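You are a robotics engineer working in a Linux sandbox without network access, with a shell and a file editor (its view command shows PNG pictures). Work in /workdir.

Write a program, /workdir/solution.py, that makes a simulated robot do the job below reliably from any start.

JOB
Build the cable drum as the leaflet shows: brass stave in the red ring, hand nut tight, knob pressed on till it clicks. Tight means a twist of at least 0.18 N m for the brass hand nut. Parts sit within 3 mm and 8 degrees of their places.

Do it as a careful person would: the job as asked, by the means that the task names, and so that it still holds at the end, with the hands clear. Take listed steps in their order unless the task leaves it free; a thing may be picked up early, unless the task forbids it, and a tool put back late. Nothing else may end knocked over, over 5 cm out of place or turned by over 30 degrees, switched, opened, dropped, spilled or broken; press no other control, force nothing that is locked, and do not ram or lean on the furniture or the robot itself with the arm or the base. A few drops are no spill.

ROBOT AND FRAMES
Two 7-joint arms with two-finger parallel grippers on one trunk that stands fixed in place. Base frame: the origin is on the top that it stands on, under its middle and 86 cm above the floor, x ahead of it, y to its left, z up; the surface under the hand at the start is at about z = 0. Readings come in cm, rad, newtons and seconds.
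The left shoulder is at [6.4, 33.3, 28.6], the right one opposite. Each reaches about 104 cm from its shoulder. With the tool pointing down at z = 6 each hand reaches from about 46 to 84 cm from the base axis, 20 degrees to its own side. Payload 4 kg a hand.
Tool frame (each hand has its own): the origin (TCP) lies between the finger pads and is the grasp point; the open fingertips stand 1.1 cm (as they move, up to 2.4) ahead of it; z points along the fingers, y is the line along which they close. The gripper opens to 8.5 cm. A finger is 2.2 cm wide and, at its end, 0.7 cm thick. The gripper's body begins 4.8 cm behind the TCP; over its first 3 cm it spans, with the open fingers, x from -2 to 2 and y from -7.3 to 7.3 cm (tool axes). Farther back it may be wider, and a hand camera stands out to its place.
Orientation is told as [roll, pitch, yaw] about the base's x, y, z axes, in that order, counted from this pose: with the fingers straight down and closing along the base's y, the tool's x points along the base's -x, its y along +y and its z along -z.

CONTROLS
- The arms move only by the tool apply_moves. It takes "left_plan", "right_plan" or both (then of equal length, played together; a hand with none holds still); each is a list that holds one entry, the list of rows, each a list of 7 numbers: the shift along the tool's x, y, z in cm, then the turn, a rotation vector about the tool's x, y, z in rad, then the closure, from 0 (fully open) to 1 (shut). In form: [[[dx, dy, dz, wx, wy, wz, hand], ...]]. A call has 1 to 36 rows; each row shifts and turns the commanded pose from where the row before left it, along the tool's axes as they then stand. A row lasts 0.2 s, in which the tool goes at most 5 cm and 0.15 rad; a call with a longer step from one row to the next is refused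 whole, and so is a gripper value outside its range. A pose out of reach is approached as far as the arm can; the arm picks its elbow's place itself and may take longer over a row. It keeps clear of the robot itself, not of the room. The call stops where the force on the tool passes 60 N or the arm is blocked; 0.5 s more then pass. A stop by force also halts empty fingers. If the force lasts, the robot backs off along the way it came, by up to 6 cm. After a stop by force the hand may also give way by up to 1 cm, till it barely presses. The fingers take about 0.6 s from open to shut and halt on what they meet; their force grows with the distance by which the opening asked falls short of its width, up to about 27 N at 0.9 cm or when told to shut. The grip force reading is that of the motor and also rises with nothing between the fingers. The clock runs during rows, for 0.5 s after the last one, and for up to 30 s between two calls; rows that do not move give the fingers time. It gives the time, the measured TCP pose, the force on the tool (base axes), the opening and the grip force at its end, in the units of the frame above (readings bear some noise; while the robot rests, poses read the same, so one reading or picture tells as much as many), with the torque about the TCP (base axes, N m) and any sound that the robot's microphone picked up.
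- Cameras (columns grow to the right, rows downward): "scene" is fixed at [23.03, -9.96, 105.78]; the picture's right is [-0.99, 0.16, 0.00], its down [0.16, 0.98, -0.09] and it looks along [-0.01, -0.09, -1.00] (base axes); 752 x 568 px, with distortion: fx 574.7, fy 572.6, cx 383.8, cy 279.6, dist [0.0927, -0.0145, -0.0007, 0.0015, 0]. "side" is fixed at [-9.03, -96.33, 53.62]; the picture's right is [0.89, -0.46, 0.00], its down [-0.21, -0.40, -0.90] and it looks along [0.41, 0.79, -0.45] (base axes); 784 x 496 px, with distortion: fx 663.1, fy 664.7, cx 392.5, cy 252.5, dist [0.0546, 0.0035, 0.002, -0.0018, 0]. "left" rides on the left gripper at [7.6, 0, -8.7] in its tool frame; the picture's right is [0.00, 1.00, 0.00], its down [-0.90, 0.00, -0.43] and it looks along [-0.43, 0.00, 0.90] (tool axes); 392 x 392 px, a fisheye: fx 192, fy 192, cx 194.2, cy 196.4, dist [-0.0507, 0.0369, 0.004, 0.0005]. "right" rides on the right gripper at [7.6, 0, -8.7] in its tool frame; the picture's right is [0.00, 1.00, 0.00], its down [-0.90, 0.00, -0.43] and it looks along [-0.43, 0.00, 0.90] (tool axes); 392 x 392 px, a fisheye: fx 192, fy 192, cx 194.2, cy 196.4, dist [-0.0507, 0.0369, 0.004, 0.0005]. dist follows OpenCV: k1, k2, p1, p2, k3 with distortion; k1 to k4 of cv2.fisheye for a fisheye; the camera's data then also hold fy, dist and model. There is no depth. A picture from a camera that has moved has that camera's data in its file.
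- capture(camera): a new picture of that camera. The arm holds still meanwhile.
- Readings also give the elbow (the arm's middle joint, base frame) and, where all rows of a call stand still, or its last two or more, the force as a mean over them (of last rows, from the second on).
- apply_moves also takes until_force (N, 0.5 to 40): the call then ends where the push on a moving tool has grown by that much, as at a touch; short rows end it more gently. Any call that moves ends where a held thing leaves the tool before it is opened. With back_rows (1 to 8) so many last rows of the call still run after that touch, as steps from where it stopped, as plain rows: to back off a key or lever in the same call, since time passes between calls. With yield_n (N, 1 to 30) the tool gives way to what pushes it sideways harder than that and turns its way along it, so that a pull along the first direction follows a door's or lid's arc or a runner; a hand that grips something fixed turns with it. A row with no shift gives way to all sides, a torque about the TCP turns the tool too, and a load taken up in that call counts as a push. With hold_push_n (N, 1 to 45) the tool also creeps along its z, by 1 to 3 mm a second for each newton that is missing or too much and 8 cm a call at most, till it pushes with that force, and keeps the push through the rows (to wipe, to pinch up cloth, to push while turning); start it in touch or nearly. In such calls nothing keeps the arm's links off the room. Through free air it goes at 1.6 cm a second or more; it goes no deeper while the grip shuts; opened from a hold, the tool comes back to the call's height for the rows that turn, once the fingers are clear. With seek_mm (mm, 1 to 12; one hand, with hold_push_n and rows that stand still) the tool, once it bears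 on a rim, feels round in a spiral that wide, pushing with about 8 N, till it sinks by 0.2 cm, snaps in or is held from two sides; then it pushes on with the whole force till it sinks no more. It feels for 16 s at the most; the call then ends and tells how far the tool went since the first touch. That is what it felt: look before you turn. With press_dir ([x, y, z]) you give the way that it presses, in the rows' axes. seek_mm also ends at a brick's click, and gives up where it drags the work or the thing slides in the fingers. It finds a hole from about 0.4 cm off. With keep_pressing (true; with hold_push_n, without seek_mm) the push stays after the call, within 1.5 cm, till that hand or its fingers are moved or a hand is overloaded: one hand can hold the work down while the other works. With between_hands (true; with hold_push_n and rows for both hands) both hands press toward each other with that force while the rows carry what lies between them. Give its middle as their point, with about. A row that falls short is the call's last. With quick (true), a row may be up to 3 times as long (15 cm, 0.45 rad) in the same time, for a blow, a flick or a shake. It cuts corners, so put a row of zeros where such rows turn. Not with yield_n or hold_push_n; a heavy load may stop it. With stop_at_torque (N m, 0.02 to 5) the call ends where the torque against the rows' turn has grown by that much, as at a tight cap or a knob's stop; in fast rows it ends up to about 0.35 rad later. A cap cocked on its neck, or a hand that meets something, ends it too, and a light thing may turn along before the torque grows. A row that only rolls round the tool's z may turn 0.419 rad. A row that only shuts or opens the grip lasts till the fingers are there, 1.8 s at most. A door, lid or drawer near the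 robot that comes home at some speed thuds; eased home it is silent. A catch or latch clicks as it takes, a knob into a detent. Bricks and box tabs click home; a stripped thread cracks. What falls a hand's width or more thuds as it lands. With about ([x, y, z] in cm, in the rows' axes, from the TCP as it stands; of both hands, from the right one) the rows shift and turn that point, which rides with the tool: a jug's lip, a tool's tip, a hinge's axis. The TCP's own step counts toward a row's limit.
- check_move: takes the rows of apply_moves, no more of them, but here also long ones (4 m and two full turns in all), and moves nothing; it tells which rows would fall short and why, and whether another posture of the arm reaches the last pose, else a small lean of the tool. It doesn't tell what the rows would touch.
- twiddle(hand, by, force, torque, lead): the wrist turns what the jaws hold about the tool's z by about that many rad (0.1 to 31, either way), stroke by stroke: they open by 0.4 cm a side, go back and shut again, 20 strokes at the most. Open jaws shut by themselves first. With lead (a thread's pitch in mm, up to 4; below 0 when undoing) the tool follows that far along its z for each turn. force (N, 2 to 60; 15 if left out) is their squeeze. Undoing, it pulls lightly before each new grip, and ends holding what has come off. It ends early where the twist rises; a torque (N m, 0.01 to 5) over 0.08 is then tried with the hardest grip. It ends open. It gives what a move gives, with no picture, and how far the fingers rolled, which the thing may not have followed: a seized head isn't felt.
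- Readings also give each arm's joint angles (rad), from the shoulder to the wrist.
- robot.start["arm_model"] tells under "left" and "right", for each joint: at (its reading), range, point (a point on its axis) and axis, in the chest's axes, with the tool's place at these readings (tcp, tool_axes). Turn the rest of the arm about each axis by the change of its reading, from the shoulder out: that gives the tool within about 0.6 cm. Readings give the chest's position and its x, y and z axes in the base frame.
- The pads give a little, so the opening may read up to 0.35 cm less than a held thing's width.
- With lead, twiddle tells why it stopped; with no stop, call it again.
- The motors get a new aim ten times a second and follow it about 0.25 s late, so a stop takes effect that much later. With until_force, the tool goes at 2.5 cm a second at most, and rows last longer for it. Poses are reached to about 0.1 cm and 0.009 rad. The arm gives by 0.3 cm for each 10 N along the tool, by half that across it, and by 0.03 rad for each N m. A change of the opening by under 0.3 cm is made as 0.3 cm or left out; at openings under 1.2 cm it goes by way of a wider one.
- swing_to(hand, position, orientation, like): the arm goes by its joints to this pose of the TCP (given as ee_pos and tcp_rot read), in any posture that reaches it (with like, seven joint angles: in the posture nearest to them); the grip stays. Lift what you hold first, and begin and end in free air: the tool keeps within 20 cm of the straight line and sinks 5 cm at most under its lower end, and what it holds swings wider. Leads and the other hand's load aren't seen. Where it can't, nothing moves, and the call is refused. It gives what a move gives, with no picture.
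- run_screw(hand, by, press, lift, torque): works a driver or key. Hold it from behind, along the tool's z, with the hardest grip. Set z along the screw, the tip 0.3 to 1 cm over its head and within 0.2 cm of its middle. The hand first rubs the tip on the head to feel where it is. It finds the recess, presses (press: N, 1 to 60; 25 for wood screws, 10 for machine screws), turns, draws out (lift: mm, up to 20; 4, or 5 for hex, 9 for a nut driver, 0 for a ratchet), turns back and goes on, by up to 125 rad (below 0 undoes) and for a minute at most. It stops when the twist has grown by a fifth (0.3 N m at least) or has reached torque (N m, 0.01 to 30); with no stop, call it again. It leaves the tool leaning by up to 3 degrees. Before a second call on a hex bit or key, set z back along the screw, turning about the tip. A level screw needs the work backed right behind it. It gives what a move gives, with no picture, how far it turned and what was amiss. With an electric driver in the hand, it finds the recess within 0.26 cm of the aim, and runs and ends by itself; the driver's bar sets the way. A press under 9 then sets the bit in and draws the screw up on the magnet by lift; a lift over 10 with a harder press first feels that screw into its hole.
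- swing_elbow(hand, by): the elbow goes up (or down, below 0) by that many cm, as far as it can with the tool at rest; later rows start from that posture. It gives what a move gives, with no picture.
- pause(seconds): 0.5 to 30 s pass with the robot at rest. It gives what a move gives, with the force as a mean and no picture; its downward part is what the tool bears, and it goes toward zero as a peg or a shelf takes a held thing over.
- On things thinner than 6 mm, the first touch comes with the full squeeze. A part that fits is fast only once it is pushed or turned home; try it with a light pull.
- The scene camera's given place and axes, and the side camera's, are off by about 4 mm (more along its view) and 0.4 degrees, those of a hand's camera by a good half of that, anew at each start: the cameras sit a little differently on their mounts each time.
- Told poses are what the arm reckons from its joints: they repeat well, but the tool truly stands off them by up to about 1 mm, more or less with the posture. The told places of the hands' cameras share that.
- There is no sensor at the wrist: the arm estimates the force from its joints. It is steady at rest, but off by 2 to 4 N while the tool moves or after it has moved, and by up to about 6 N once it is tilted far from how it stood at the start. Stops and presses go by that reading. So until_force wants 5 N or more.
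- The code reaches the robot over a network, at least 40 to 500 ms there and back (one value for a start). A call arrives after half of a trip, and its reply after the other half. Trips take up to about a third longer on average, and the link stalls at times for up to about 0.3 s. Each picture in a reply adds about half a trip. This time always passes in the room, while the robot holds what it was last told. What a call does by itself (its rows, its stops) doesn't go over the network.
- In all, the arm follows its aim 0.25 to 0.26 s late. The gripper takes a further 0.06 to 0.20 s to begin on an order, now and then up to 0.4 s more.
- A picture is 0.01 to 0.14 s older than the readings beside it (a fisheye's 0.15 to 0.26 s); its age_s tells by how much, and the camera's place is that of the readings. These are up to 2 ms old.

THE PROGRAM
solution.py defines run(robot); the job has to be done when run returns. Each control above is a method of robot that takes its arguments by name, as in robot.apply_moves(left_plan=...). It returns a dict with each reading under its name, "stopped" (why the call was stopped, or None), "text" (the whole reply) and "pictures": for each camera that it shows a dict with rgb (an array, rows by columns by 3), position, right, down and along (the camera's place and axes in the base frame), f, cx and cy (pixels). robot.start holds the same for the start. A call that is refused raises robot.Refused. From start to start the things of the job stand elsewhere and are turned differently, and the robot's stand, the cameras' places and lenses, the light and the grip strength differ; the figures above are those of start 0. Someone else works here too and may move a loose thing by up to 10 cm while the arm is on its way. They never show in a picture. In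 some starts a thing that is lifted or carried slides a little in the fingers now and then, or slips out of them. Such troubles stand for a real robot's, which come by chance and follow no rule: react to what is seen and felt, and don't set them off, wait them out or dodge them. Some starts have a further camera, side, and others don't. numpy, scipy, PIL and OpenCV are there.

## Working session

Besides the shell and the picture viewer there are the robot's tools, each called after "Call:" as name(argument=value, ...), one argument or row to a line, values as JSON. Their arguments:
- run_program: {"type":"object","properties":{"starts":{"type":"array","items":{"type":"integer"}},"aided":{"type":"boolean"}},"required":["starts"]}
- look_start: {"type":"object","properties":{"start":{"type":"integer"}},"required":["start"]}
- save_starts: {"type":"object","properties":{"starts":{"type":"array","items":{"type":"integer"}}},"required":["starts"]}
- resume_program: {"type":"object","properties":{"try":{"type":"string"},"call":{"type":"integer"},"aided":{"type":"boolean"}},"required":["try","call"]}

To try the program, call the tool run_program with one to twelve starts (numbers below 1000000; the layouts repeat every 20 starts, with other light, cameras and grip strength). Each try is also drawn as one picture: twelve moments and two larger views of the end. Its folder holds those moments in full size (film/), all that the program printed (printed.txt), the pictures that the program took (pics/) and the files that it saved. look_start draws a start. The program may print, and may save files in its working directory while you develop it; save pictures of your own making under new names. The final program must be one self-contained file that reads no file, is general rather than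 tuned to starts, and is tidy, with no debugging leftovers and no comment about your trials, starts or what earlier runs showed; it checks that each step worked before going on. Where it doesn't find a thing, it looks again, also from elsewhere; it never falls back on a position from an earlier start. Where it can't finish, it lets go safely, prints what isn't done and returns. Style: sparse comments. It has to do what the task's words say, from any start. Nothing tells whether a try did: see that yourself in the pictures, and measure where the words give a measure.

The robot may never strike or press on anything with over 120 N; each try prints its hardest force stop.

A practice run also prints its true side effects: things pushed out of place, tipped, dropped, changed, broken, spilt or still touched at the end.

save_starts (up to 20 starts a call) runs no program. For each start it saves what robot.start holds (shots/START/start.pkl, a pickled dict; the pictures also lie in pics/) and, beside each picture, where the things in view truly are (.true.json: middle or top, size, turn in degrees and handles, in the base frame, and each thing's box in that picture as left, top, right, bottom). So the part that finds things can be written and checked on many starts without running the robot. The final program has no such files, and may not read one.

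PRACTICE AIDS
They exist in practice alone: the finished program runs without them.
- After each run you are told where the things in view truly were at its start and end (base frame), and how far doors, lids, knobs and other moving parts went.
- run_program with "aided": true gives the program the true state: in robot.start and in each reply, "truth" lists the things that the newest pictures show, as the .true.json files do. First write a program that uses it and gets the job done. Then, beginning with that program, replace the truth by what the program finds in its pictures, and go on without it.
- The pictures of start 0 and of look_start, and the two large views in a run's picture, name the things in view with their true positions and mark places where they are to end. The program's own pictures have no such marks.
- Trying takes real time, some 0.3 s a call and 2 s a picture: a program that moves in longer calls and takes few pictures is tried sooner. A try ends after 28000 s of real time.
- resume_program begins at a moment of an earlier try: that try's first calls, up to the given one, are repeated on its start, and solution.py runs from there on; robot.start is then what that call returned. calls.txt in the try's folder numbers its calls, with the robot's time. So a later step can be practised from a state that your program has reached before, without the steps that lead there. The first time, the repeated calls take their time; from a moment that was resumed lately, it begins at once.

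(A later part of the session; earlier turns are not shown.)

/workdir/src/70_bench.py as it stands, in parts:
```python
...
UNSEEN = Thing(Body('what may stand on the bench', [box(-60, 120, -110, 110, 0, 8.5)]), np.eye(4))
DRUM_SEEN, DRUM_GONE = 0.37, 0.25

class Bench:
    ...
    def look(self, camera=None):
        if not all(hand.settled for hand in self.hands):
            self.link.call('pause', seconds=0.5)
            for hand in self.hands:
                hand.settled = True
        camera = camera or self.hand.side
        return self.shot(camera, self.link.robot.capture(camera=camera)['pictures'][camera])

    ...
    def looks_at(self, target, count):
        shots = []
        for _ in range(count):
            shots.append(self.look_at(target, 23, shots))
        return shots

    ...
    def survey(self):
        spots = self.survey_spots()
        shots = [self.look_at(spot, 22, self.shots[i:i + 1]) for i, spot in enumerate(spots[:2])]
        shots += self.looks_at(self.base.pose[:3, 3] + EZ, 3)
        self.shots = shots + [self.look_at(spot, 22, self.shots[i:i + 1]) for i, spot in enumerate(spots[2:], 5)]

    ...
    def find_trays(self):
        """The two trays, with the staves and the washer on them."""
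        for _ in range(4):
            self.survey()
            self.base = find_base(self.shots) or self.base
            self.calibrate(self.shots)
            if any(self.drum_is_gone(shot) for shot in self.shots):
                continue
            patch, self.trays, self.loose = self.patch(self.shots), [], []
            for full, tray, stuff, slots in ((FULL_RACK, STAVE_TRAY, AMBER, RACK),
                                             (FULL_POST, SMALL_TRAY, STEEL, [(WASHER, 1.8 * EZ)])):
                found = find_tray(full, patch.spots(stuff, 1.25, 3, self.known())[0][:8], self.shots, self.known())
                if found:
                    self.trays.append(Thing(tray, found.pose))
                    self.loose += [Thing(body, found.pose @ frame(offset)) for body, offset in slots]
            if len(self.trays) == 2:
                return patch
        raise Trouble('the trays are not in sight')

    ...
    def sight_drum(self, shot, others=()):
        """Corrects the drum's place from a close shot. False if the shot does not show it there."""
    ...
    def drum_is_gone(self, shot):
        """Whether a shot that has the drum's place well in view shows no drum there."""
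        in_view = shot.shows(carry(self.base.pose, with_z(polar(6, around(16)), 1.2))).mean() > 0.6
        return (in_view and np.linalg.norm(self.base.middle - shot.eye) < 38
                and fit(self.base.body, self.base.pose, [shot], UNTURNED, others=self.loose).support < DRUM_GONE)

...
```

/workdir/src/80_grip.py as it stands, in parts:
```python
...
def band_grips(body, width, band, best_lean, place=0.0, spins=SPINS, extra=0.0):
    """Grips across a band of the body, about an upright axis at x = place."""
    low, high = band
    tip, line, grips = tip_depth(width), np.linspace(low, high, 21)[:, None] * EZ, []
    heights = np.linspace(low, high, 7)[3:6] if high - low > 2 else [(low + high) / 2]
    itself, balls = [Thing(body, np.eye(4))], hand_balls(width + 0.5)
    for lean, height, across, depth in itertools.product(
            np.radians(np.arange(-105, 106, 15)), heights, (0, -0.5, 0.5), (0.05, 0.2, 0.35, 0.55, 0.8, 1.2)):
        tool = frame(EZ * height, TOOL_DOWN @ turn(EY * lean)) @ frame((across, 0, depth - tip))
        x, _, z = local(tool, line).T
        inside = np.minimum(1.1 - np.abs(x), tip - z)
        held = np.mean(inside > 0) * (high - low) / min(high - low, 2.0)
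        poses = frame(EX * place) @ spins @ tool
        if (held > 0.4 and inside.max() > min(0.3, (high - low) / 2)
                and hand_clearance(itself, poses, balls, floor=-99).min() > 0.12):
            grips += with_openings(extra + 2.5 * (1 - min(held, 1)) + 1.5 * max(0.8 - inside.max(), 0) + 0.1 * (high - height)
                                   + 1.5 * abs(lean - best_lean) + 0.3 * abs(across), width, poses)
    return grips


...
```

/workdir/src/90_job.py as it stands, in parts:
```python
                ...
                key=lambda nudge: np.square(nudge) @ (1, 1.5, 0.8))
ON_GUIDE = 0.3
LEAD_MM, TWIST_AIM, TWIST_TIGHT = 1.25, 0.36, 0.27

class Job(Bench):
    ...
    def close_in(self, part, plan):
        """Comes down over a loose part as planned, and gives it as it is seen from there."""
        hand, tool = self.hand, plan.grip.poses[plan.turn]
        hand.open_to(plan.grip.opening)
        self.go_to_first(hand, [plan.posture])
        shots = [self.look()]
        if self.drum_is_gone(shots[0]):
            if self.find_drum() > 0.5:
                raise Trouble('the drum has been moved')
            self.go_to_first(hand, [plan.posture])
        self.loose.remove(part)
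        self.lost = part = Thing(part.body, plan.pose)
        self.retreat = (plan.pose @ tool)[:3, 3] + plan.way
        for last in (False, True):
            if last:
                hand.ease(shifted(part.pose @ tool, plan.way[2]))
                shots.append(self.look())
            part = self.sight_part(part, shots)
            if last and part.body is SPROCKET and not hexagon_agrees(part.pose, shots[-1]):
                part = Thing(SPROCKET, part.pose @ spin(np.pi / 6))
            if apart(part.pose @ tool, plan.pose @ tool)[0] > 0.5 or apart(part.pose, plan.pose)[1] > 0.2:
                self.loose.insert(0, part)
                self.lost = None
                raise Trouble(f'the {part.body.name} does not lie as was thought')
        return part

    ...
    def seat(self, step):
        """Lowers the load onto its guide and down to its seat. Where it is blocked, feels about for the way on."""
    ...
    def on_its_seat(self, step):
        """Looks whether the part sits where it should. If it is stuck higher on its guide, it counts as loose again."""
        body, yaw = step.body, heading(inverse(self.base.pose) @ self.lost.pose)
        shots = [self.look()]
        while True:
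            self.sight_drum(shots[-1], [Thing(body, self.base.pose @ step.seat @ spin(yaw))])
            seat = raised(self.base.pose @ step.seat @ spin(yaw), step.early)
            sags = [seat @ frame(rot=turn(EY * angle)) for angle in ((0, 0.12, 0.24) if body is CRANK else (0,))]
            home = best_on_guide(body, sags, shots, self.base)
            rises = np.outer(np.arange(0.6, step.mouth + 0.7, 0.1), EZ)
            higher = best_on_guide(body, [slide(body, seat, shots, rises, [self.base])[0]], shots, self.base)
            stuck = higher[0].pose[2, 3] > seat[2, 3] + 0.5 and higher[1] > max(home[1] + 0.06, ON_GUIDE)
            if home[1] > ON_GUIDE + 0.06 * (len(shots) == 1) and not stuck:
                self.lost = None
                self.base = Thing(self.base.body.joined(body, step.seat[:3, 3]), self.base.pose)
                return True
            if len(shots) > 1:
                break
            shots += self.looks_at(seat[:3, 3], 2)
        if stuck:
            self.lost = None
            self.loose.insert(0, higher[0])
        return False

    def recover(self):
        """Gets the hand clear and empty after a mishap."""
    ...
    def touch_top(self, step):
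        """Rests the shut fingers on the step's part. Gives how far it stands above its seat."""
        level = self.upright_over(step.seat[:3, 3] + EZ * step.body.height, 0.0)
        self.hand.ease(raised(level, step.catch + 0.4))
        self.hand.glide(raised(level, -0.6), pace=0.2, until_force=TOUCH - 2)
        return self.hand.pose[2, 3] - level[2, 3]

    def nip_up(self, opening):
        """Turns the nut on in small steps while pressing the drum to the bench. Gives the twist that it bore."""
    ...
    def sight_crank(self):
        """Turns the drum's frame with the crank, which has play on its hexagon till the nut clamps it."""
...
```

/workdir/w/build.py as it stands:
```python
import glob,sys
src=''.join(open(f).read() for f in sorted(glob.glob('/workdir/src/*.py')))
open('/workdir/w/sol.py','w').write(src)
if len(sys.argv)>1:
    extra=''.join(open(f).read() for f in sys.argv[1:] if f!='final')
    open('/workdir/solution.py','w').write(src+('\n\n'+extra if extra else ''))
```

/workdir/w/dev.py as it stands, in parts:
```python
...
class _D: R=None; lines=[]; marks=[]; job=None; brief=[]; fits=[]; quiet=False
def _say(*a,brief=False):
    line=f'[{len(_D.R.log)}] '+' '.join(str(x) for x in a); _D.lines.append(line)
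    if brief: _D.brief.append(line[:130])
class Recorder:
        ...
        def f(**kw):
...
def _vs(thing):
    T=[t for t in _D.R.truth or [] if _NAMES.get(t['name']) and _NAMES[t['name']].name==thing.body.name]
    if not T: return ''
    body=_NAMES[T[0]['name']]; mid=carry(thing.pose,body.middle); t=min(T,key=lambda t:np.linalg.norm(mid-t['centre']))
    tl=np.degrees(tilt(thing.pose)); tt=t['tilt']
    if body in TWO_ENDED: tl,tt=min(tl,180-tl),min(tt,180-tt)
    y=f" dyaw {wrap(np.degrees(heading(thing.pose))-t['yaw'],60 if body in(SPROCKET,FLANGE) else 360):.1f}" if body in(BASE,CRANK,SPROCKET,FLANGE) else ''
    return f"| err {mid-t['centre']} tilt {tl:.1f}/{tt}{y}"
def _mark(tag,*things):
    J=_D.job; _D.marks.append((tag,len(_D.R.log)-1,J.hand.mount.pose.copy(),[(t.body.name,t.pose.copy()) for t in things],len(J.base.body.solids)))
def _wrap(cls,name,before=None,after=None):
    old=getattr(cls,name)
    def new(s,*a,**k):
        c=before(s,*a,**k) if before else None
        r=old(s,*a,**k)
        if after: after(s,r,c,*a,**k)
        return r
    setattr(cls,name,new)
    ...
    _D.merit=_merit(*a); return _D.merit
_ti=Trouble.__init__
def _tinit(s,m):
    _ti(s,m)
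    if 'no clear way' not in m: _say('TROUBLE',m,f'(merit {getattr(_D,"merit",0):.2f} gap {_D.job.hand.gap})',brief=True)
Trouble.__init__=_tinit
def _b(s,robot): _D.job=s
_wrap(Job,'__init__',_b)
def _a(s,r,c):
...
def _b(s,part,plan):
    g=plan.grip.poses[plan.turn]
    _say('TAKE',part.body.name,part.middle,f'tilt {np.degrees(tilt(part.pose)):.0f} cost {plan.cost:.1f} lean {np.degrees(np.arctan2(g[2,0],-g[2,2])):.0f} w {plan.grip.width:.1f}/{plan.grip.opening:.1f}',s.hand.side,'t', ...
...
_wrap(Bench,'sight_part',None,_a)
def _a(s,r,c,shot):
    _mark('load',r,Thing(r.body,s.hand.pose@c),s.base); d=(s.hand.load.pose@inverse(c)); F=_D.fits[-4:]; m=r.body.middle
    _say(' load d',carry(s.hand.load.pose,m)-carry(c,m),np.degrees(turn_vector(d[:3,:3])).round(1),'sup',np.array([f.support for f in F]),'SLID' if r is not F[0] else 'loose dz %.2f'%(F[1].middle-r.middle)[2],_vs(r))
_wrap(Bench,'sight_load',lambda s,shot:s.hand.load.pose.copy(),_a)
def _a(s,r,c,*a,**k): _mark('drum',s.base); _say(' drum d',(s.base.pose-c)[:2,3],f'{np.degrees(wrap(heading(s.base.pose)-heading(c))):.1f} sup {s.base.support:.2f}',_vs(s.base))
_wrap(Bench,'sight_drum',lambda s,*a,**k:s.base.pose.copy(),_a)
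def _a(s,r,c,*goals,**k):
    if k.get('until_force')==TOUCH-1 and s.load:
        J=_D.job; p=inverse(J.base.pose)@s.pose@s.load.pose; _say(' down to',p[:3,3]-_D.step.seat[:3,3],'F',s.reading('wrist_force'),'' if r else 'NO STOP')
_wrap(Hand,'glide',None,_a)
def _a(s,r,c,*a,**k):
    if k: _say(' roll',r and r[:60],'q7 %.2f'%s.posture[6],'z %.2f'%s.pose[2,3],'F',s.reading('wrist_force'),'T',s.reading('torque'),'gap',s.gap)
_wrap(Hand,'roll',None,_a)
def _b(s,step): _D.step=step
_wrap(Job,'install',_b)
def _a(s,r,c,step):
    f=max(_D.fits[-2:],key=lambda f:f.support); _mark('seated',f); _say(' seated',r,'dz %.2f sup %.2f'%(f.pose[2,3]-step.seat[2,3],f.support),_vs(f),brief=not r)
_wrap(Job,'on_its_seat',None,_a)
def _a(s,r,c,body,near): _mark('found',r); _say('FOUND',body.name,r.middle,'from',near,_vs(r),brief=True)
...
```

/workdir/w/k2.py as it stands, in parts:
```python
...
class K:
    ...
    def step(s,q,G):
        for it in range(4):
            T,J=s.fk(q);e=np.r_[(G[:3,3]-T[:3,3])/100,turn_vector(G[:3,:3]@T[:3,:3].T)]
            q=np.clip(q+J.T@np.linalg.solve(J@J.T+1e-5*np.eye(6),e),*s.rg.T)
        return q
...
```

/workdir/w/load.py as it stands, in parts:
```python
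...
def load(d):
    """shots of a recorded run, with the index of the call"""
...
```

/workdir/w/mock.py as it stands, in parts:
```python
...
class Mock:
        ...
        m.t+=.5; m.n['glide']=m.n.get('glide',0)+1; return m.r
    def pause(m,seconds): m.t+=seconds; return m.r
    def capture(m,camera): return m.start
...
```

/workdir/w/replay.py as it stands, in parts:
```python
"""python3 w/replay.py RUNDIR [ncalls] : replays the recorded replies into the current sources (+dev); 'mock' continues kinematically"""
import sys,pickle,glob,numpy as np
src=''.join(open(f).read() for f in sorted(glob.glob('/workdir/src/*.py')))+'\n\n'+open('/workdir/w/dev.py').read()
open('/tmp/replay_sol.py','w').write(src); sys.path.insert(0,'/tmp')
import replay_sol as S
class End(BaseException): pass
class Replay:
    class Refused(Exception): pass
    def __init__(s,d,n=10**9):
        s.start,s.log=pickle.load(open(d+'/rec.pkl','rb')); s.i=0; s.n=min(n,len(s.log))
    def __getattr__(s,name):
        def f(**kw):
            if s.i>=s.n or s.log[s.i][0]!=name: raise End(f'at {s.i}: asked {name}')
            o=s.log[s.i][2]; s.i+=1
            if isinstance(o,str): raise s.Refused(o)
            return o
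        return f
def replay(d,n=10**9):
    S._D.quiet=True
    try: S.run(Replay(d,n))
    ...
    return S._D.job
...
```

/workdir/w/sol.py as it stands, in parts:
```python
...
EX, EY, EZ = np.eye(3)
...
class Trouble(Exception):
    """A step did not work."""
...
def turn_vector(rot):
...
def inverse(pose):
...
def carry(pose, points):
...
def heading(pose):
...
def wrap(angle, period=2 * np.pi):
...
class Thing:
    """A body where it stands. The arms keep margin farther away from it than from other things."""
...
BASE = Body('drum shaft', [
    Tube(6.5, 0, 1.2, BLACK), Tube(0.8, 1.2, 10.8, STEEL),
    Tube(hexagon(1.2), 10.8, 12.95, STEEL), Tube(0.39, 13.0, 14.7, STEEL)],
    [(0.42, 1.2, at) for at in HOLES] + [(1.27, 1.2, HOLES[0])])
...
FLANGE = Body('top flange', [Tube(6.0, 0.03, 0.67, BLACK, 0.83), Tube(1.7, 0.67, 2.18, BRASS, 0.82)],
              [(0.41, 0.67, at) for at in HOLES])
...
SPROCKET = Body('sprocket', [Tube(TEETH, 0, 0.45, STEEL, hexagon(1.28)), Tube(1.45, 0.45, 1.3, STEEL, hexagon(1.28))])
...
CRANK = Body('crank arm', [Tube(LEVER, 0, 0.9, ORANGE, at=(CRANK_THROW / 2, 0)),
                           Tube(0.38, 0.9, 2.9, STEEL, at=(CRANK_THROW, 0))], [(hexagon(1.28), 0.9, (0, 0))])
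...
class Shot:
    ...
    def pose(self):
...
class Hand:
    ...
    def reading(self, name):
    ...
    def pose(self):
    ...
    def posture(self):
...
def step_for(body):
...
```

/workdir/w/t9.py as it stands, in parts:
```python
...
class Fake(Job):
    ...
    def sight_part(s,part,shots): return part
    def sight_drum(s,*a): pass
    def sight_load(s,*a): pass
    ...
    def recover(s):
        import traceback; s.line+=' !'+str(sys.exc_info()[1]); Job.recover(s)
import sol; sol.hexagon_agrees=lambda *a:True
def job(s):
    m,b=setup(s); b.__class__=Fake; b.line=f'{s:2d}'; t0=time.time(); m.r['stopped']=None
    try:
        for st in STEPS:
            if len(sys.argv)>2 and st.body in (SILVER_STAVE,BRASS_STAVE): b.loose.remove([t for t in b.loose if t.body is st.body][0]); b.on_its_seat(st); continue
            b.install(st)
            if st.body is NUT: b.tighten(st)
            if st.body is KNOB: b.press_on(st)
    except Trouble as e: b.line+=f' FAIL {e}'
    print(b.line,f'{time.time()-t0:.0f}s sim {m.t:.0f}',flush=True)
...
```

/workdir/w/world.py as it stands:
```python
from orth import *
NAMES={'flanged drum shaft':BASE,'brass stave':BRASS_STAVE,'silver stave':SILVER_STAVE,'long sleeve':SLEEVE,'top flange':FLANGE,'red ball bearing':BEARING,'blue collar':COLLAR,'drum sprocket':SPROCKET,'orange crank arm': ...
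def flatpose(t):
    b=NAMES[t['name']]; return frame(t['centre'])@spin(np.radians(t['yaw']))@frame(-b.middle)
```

```bash
cd /workdir && python3 - <<'E'
import re
def sub(f,a,b,c=1):
    s=open(f).read(); assert a in s,(f,a); open(f,'w').write(s.replace(a,b,c))
sub('src/70_bench.py','DRUM_SEEN, DRUM_GONE = 0.37, 0.25','DRUM_SEEN, DRUM_GONE = 0.37, 0.34')
sub('src/70_bench.py','''        for _ in range(4):
            self.survey()''','''        for attempt in range(4):
            self.survey()''')
sub('src/70_bench.py','if any(self.drum_is_gone(shot) for shot in self.shots):','if attempt < 2 and any(self.drum_is_gone(shot) for shot in self.shots):')
sub('src/90_job.py','ON_GUIDE = 0.3\n','')
sub('src/90_job.py','''        shots = [self.look()]
        while True:
            self.sight_drum(shots[-1], [Thing''','''        shots, enough = [self.look()], 0.42 if body in (FLANGE, SPROCKET) else 0.3
        while True:
            self.sight_drum(shots[-1], [Thing''')
sub('src/90_job.py','max(home[1] + 0.06, ON_GUIDE)','max(home[1] + 0.06, 0.3)')
sub('src/90_job.py','home[1] > ON_GUIDE + 0.06','home[1] > enough + 0.06')
d=open('w/dev.py').read()
a=d.index("def _a(s,r,c,shot):\n    _mark('load'"); b=d.index("def _a(s,r,c,*goals,**k):")
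d=d[:a]+'''def _a(s,r,c,shot):
    h=s.hand.held; _mark('load',h,Thing(h.body,s.hand.pose@c),s.base); d=(s.hand.load.pose@inverse(c)); m=h.body.middle
    _say(' load d',carry(s.hand.load.pose,m)-carry(c,m),np.degrees(turn_vector(d[:3,:3])).round(1),'sup %.2f'%_D.fits[-1].support,_vs(h))
_wrap(Bench,'sight_load',lambda s,shot:s.hand.load.pose.copy(),_a)
def _a(s,r,c,*a,**k): _mark('drum',s.base); _say(' drum d',(s.base.pose-c)[:2,3],f'{np.degrees(wrap(heading(s.base.pose)-heading(c))):.1f} sup {_D.fits[-1].support:.2f}','' if r else 'NOT SEEN',_vs(Thing(BASE,s.base.pose)),brief=not r)
_wrap(Bench,'sight_drum',lambda s,*a,**k:s.base.pose.copy(),_a)
_wrap(Bench,'drum_is_gone',None,lambda s,r,c,shot:r and _say('DRUM GONE %.2f'%_D.fits[-1].support,_vs(Thing(BASE,s.base.pose)),brief=True))
def _a(s,r,c): _mark('drum',s.base); _say('DRUM FOUND moved %.2f'%r,_vs(Thing(BASE,s.base.pose)),brief=True)
_wrap(Bench,'find_drum',None,_a)
def _a(s,r,c): _mark('drum',s.base); _say(' crank d',(s.base.pose-c)[:2,3],f'{np.degrees(wrap(heading(s.base.pose)-heading(c))):.1f} sup {_D.fits[-1].support:.2f}',_vs(Thing(CRANK,s.base.pose@step_for(CRANK).seat)))
_wrap(Job,'sight_crank',lambda s:s.base.pose.copy(),_a)
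_wrap(Job,'nip_up',None,lambda s,r,c,*a:_say('NIP %.2f'%r,'q7 %.2f'%s.hand.posture[6],brief=True))
_wrap(Job,'touch_top',None,lambda s,r,c,step:_say('TOP',step.body.name,'%.2f'%r,brief=True))
'''+d[b:]
a=d.index("def _a(s,r,c,*a,**k):\n    if k: _say(' roll'"); b=d.index("def _b(s,step): _D.step=step")
d=d[:a]+'''def _a(s,r,c,poses,**k):
    if 'hold_push_n' in k: _say(' push',k['hold_push_n'],r and r[:60],'q7 %.2f'%s.posture[6],'z %.2f'%s.pose[2,3],'F',s.reading('wrist_force'),'T',s.reading('torque'),'gap',s.gap)
_wrap(Hand,'follow',None,_a)
def _a(s,r,c,control,**k):
    if control=='twiddle': _say(' twiddle',s.readings['text'][:200].replace('\\n',' '),'z %.2f'%_D.job.hand.pose[2,3])
_wrap(Link,'call',None,_a)
_bog=best_on_guide
def best_on_guide(*a):
    r=_bog(*a); _D.bog=_D.bog[-1:]+[r]; return r
_D.bog=[]
'''+d[b:]
a=d.index("    f=max(_D.fits[-2:]"); b=d.index("_wrap(Job,'on_its_seat'")
d=d[:a]+'''    (f,m),(g,n)=_D.bog; _mark('seated',f); _say(' seated',step.body.name,r,'dz %.2f merit %.2f; higher dz %.2f merit %.2f'%(f.pose[2,3]-step.seat[2,3],m,g.pose[2,3]-step.seat[2,3],n),_vs(f),brief=not r)
'''+d[b:]
open('w/dev.py','w').write(d)
t=open('w/t9.py').read()
t=t.replace("def sight_drum(s,*a): pass","def sight_drum(s,*a): return True\n    def drum_is_gone(s,*a): return False\n    def sight_crank(s): s.looks_at(carry(s.base.pose@step_for(CRANK).seat,3*EX),2)\n    def nip_up(s,o): return .4\n    def touch_top(s,step): Job.touch_top(s,step); s.link.sounds+='snap'; return 0")
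t=t.replace("        import traceback; s.line+=' !'+str(sys.exc_info()[1]); Job.recover(s)","        Job.recover(s)")
t=t.replace("import sol; sol.hex","_ti=Trouble.__init__\nB=[]\ndef _t(s,m):\n    _ti(s,m)\n    if 'no clear way' not in m: B[-1].line+=' !'+m\nTrouble.__init__=_t\nimport sol; sol.hex")
t=t.replace("b.__class__=Fake;","b.__class__=Fake; B.append(b);")
t=t.replace("b.on_its_seat(st); continue","b.lost=None; b.on_its_seat(st); continue")
open('w/t9.py','w').write(t)
m=open('w/mock.py').read()
m=m.replace("    def pause(m","    def twiddle(m,**k): return dict(m.r,stopped='twist')\n    def pause(m")
open('w/mock.py','w').write(m)
E
python3 w/build.py; export OMP_NUM_THREADS=1; time python3 w/t9.py "range(20)" x
```

```text
 0 sle3/30 top3/30 bea4/15 col4/30 was1/15->[15.  4.]t30 han1/0->[ 42. -22.]t0 !neither hand can take the sprocket FAIL neither hand can take the sprocket 17s sim 148
 1 sle5/60 top3/30 bea4/15 col4/15~ kno0/0->[39. 13.]t0 was1/15->[46. 20.]t30 !neither hand can take the sprocket FAIL neither hand can take the sprocket 32s sim 152
 2 sle5/45 top3/30 bea4/15 col4/15 kno0/0->[40. 16.]t0 kno0/0->[40. 16.]t0 kno0/0->[40. 16.]t0 kno0/0->[40. 16.]t0 kno0/0->[40. 16.]t0 kno0/0->[40. 16.]t0 kno0/0->[40. 16.]t0 kno0/0->[40. 16.]t0 kno0/0->[40. 16.]t0 kno0/0->[40. 16.]t0 kno0/0->[40. 16.]t0 kno0/0 !the sprocket does not stay on its seat FAIL the sprocket does not stay on its seat 29s sim 314
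 4 sle2/30 top3/30 bea4/15~ col3/15 cra3/-30->[33. 54.]t0 was1/15->[50. 25.]t30 !neither hand can take the sprocket FAIL neither hand can take the sprocket 9s sim 153
 5 sle3/30 top3/30 bea3/0 col4/15 !neither hand can take the sprocket FAIL neither hand can take the sprocket 9s sim 103
 6 sle3/30 top3/45 bea6/30~ col3/15 kno1/0->[43. 52.]t0 was1/15->[36. 45.]t30 han1/0->[32. 53.]t0 !neither hand can take the sprocket FAIL neither hand can take the sprocket 17s sim 181
 3 sle5/60 top3/30 bea7/-30~ col6/30*~->[36.  7.]t0 col3/0 cra1/0->[34. 45.]t0 !neither hand can take the sprocket FAIL neither hand can take the sprocket 61s sim 211
 8 sle2/30 top4/30 bea3/15 col4/15 kno0/0->[46. 27.]t0 !neither hand can take the sprocket FAIL neither hand can take the sprocket 9s sim 129
 9 sle2/30 top3/45 bea4/15 col6/45 han0/0->[41. 15.]t0 was1/15->[37. 54.]t30 !neither hand can take the sprocket FAIL neither hand can take the sprocket 17s sim 149
10 sle4/45 top3/30 bea4/15 col4/30 was1/15->[43. 20.]t30 !neither hand can take the sprocket FAIL neither hand can take the sprocket 21s sim 130
11 sle6/60~ top3/30 bea3/0 col3/15 was1/15->[ 18. -10.]t30 !neither hand can take the sprocket FAIL neither hand can take the sprocket 22s sim 140
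 7 sle4/180->[16.  0.]t90 sle5/60 top3/30 bea5/30 col4/15 was1/15->[16.  0.]t30 !neither hand can take the sprocket FAIL neither hand can take the sprocket 92s sim 170
13 sle6/60~ top3/45 bea4/15 col4/15 was1/15->[39. 53.]t30 !neither hand can take the sprocket FAIL neither hand can take the sprocket 31s sim 135
12 sle6/60 top3/30 bea7/60~ col5/15~ kno2/0->[36. 47.]t0 han1/0->[41. 51.]t0 was2/15->[31. 49.]t30 !neither hand can take the sprocket FAIL neither hand can take the sprocket 42s sim 193
14 sle2/30 top3/30 bea6/-30 col3/0 kno1/-15->[34. 51.]t0 was1/15->[39. 51.]t30 !neither hand can take the sprocket FAIL neither hand can take the sprocket 12s sim 149
16 sle2/30 top3/45 bea6/60~ col3/15 was1/15->[35. 51.]t30 !neither hand can take the sprocket FAIL neither hand can take the sprocket 12s sim 130
15 sle2/30 top3/30 bea4/15 col6/90~->[40. 16.]t90 col6/90 kno1/0->[40. 16.]t0 was1/15->[35. 51.]t30 !neither hand can take the sprocket FAIL neither hand can take the sprocket 48s sim 168
17 sle5/45 top5/-45 bea5/-30 col4/-30 kno0/0->[35. 49.]t0 was1/15->[47. 20.]t30 !neither hand can take the sprocket FAIL neither hand can take the sprocket 32s sim 163
18 sle8/60 top3/30 bea4/15 col4/-15 was1/15->[40. 14.]t30 cra1/0->[37. 50.]t0 !neither hand can take the sprocket FAIL neither hand can take the sprocket 43s sim 167
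19 sle6/60~ top3/30 bea5/30 col6/60 cra4/0->[35. 51.]t0 kno5/-45->[39. 13.]t1 kno1/0->[39. 13.]t0 kno0/0->[39. 13.]t0 kno0/0->[39. 13.]t0 kno0/0->[39. 13.]t0 kno0/0->[39. 13.]t0 kno0/0->[39. 13.]t0 kno0/0->[39. 13.]t0 kno0/0->[39. 13.]t0 kno0/0->[39. 13.]t0 kno0/0 !the sprocket does not stay on its seat FAIL the sprocket does not stay on its seat 47s sim 337
real	5m7.945s
user	9m58.645s
sys	0m0.917s
```

```bash
cd /workdir && sed -i 's/hand_balls(width + 0.5)/hand_balls(width + 0.6)/' src/80_grip.py && python3 w/build.py; export OMP_NUM_THREADS=1; time python3 w/t9.py "range(20)" x
```

```text
 0 sle3/30 top3/30 bea4/15 col4/30 spr4/15 cra4/0 was4/-15 han1/0 kno1/0 23s sim 239
 1 sle5/60 top3/30 bea4/15 col4/15~ spr4/15 cra4/15 was3/15 han3/45 kno1/0 36s sim 250
 2 sle5/45 top3/30 bea4/15 col4/15 spr4/0 cra4/0 was3/15 han2/-15 kno1/0 34s sim 249
 4 sle2/30 top3/30 bea4/15~ col3/15 spr3/15 cra4/30 was3/15 han2/-15 kno5/60 15s sim 249
 5 sle3/30 top3/30 bea3/0 col4/15 spr4/15 cra4/0 was3/15 han1/0 kno8/-60~ 21s sim 242
 3 sle5/60 top3/30 bea7/-30~ col6/30*~->[36.  7.]t0 col3/0 spr3/0 cra4/0 was3/0 han1/0 kno5/-75 64s sim 323
 6 sle3/30 top3/45 bea6/30~ col3/15 spr3/15 cra3/0 was3/15 han1/0 kno1/0 21s sim 248
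 8 sle2/30 top4/30 bea3/15 col4/15 spr3/15 cra4/15 was3/15 han3/0~ kno1/0 19s sim 256
 9 sle2/30 top3/45 bea4/15 col6/45 spr3/15 cra5/-15 was3/15 han1/0 kno1/0 19s sim 242
10 sle4/45 top3/30 bea4/15 col4/30 spr3/15 cra1/0->[41. 18.]t0 cra4/0 was3/15 han2/30 kno1/0 28s sim 275
 7 sle4/180->[16.  0.]t90 sle5/60 top3/30 bea5/30 col4/15 spr5/30 cra4/0 was3/15 han2/-15 kno5/-45~ 93s sim 305
11 sle6/60~ top3/30 bea3/0 col3/15 spr4/15 cra3/0 was4/15 han2/-15 kno1/0 26s sim 269
12 sle6/60 top3/30 bea7/60~ col5/15~ spr3/15 cra3/-30~->[36. 51.]t1 cra4/0 was3/15 han1/0 kno2/0 45s sim 294
14 sle2/30 top3/30 bea6/-30 col3/0 spr3/0 cra2/15 was3/15 han2/-15 kno2/-15 11s sim 230
13 sle6/60~ top3/45 bea4/15 col4/15 spr3/15 cra4/0 was3/15 han1/0 kno9/-105 44s sim 277
16 sle2/30 top3/45 bea6/60~ col3/15 spr3/15 cra3/0 was3/15 han1/0 kno3/45 18s sim 246
15 sle2/30 top3/30 bea4/15 col6/90~->[40. 16.]t90 col6/90 spr4/15 cra2/15 was3/15 han2/0 kno1/0 47s sim 261
17 sle5/45 top5/60 bea6/30 col4/30 spr3/15 cra3/0 was3/0 han1/0 kno1/0 31s sim 260
18 sle8/60 top3/30 bea4/15 col4/-15 spr3/15 cra4/0 was4/15 han1/0 kno3/-15 46s sim 257
19 sle6/60~ top3/30 bea5/30 col6/60 spr3/0 cra5/15 was3/15 han1/0 kno5/60 48s sim 245
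real	5m48.593s
user	11m26.428s
sys	0m0.601s
```

```bash
cd /workdir && python3 w/build.py w/dev.py && python3 -c "import ast;ast.parse(open('solution.py').read())" && python3 -c "
import sys; sys.path.insert(0,'.'); import solution; print('ok')" && python3 w/replay.py runs/010_start8 60 | tail -8
```

```text
ok
[45]  drum d [-0.01 -0.03] 0.3 sup 0.74  | err [ 0.03 -0.04 -0.05] tilt 0.0/0 dyaw -0.1
[48]  load d [-0.01 -0.01 -0.  ] [-0. -0. -0.] sup 0.59 | err [-0.01 -0.01 -0.01] tilt 0.3/0
[48]  drum d [0.02 0.01] 0.2 sup 0.75  | err [ 0.05 -0.03 -0.05] tilt 0.0/0 dyaw 0.1
[50]  down to [-0.07 -0.01 -0.03] F [ 0.5 -0.4  1.9] 
[54]  drum d [ 0.01 -0.02] -0.6 sup 0.66  | err [ 0.06 -0.04 -0.05] tilt 0.0/0 dyaw -0.5
[54]  seated sleeve True dz -0.11 merit 0.64; higher dz 0.16 merit 0.63 | err [ 0.06  0.06 -0.11] tilt 0.0/0
[54] TAKE silver stave [57.92 43.98  4.5 ] tilt 0 cost 2.6 lean -15 w 1.4/3.2 left t 108.9
[58]  part d [-0.11  0.01 -0.  ] merit 0.38 sup 0.64 | err [-0.08 -0.01 -0.  ] tilt 0.0/0
```

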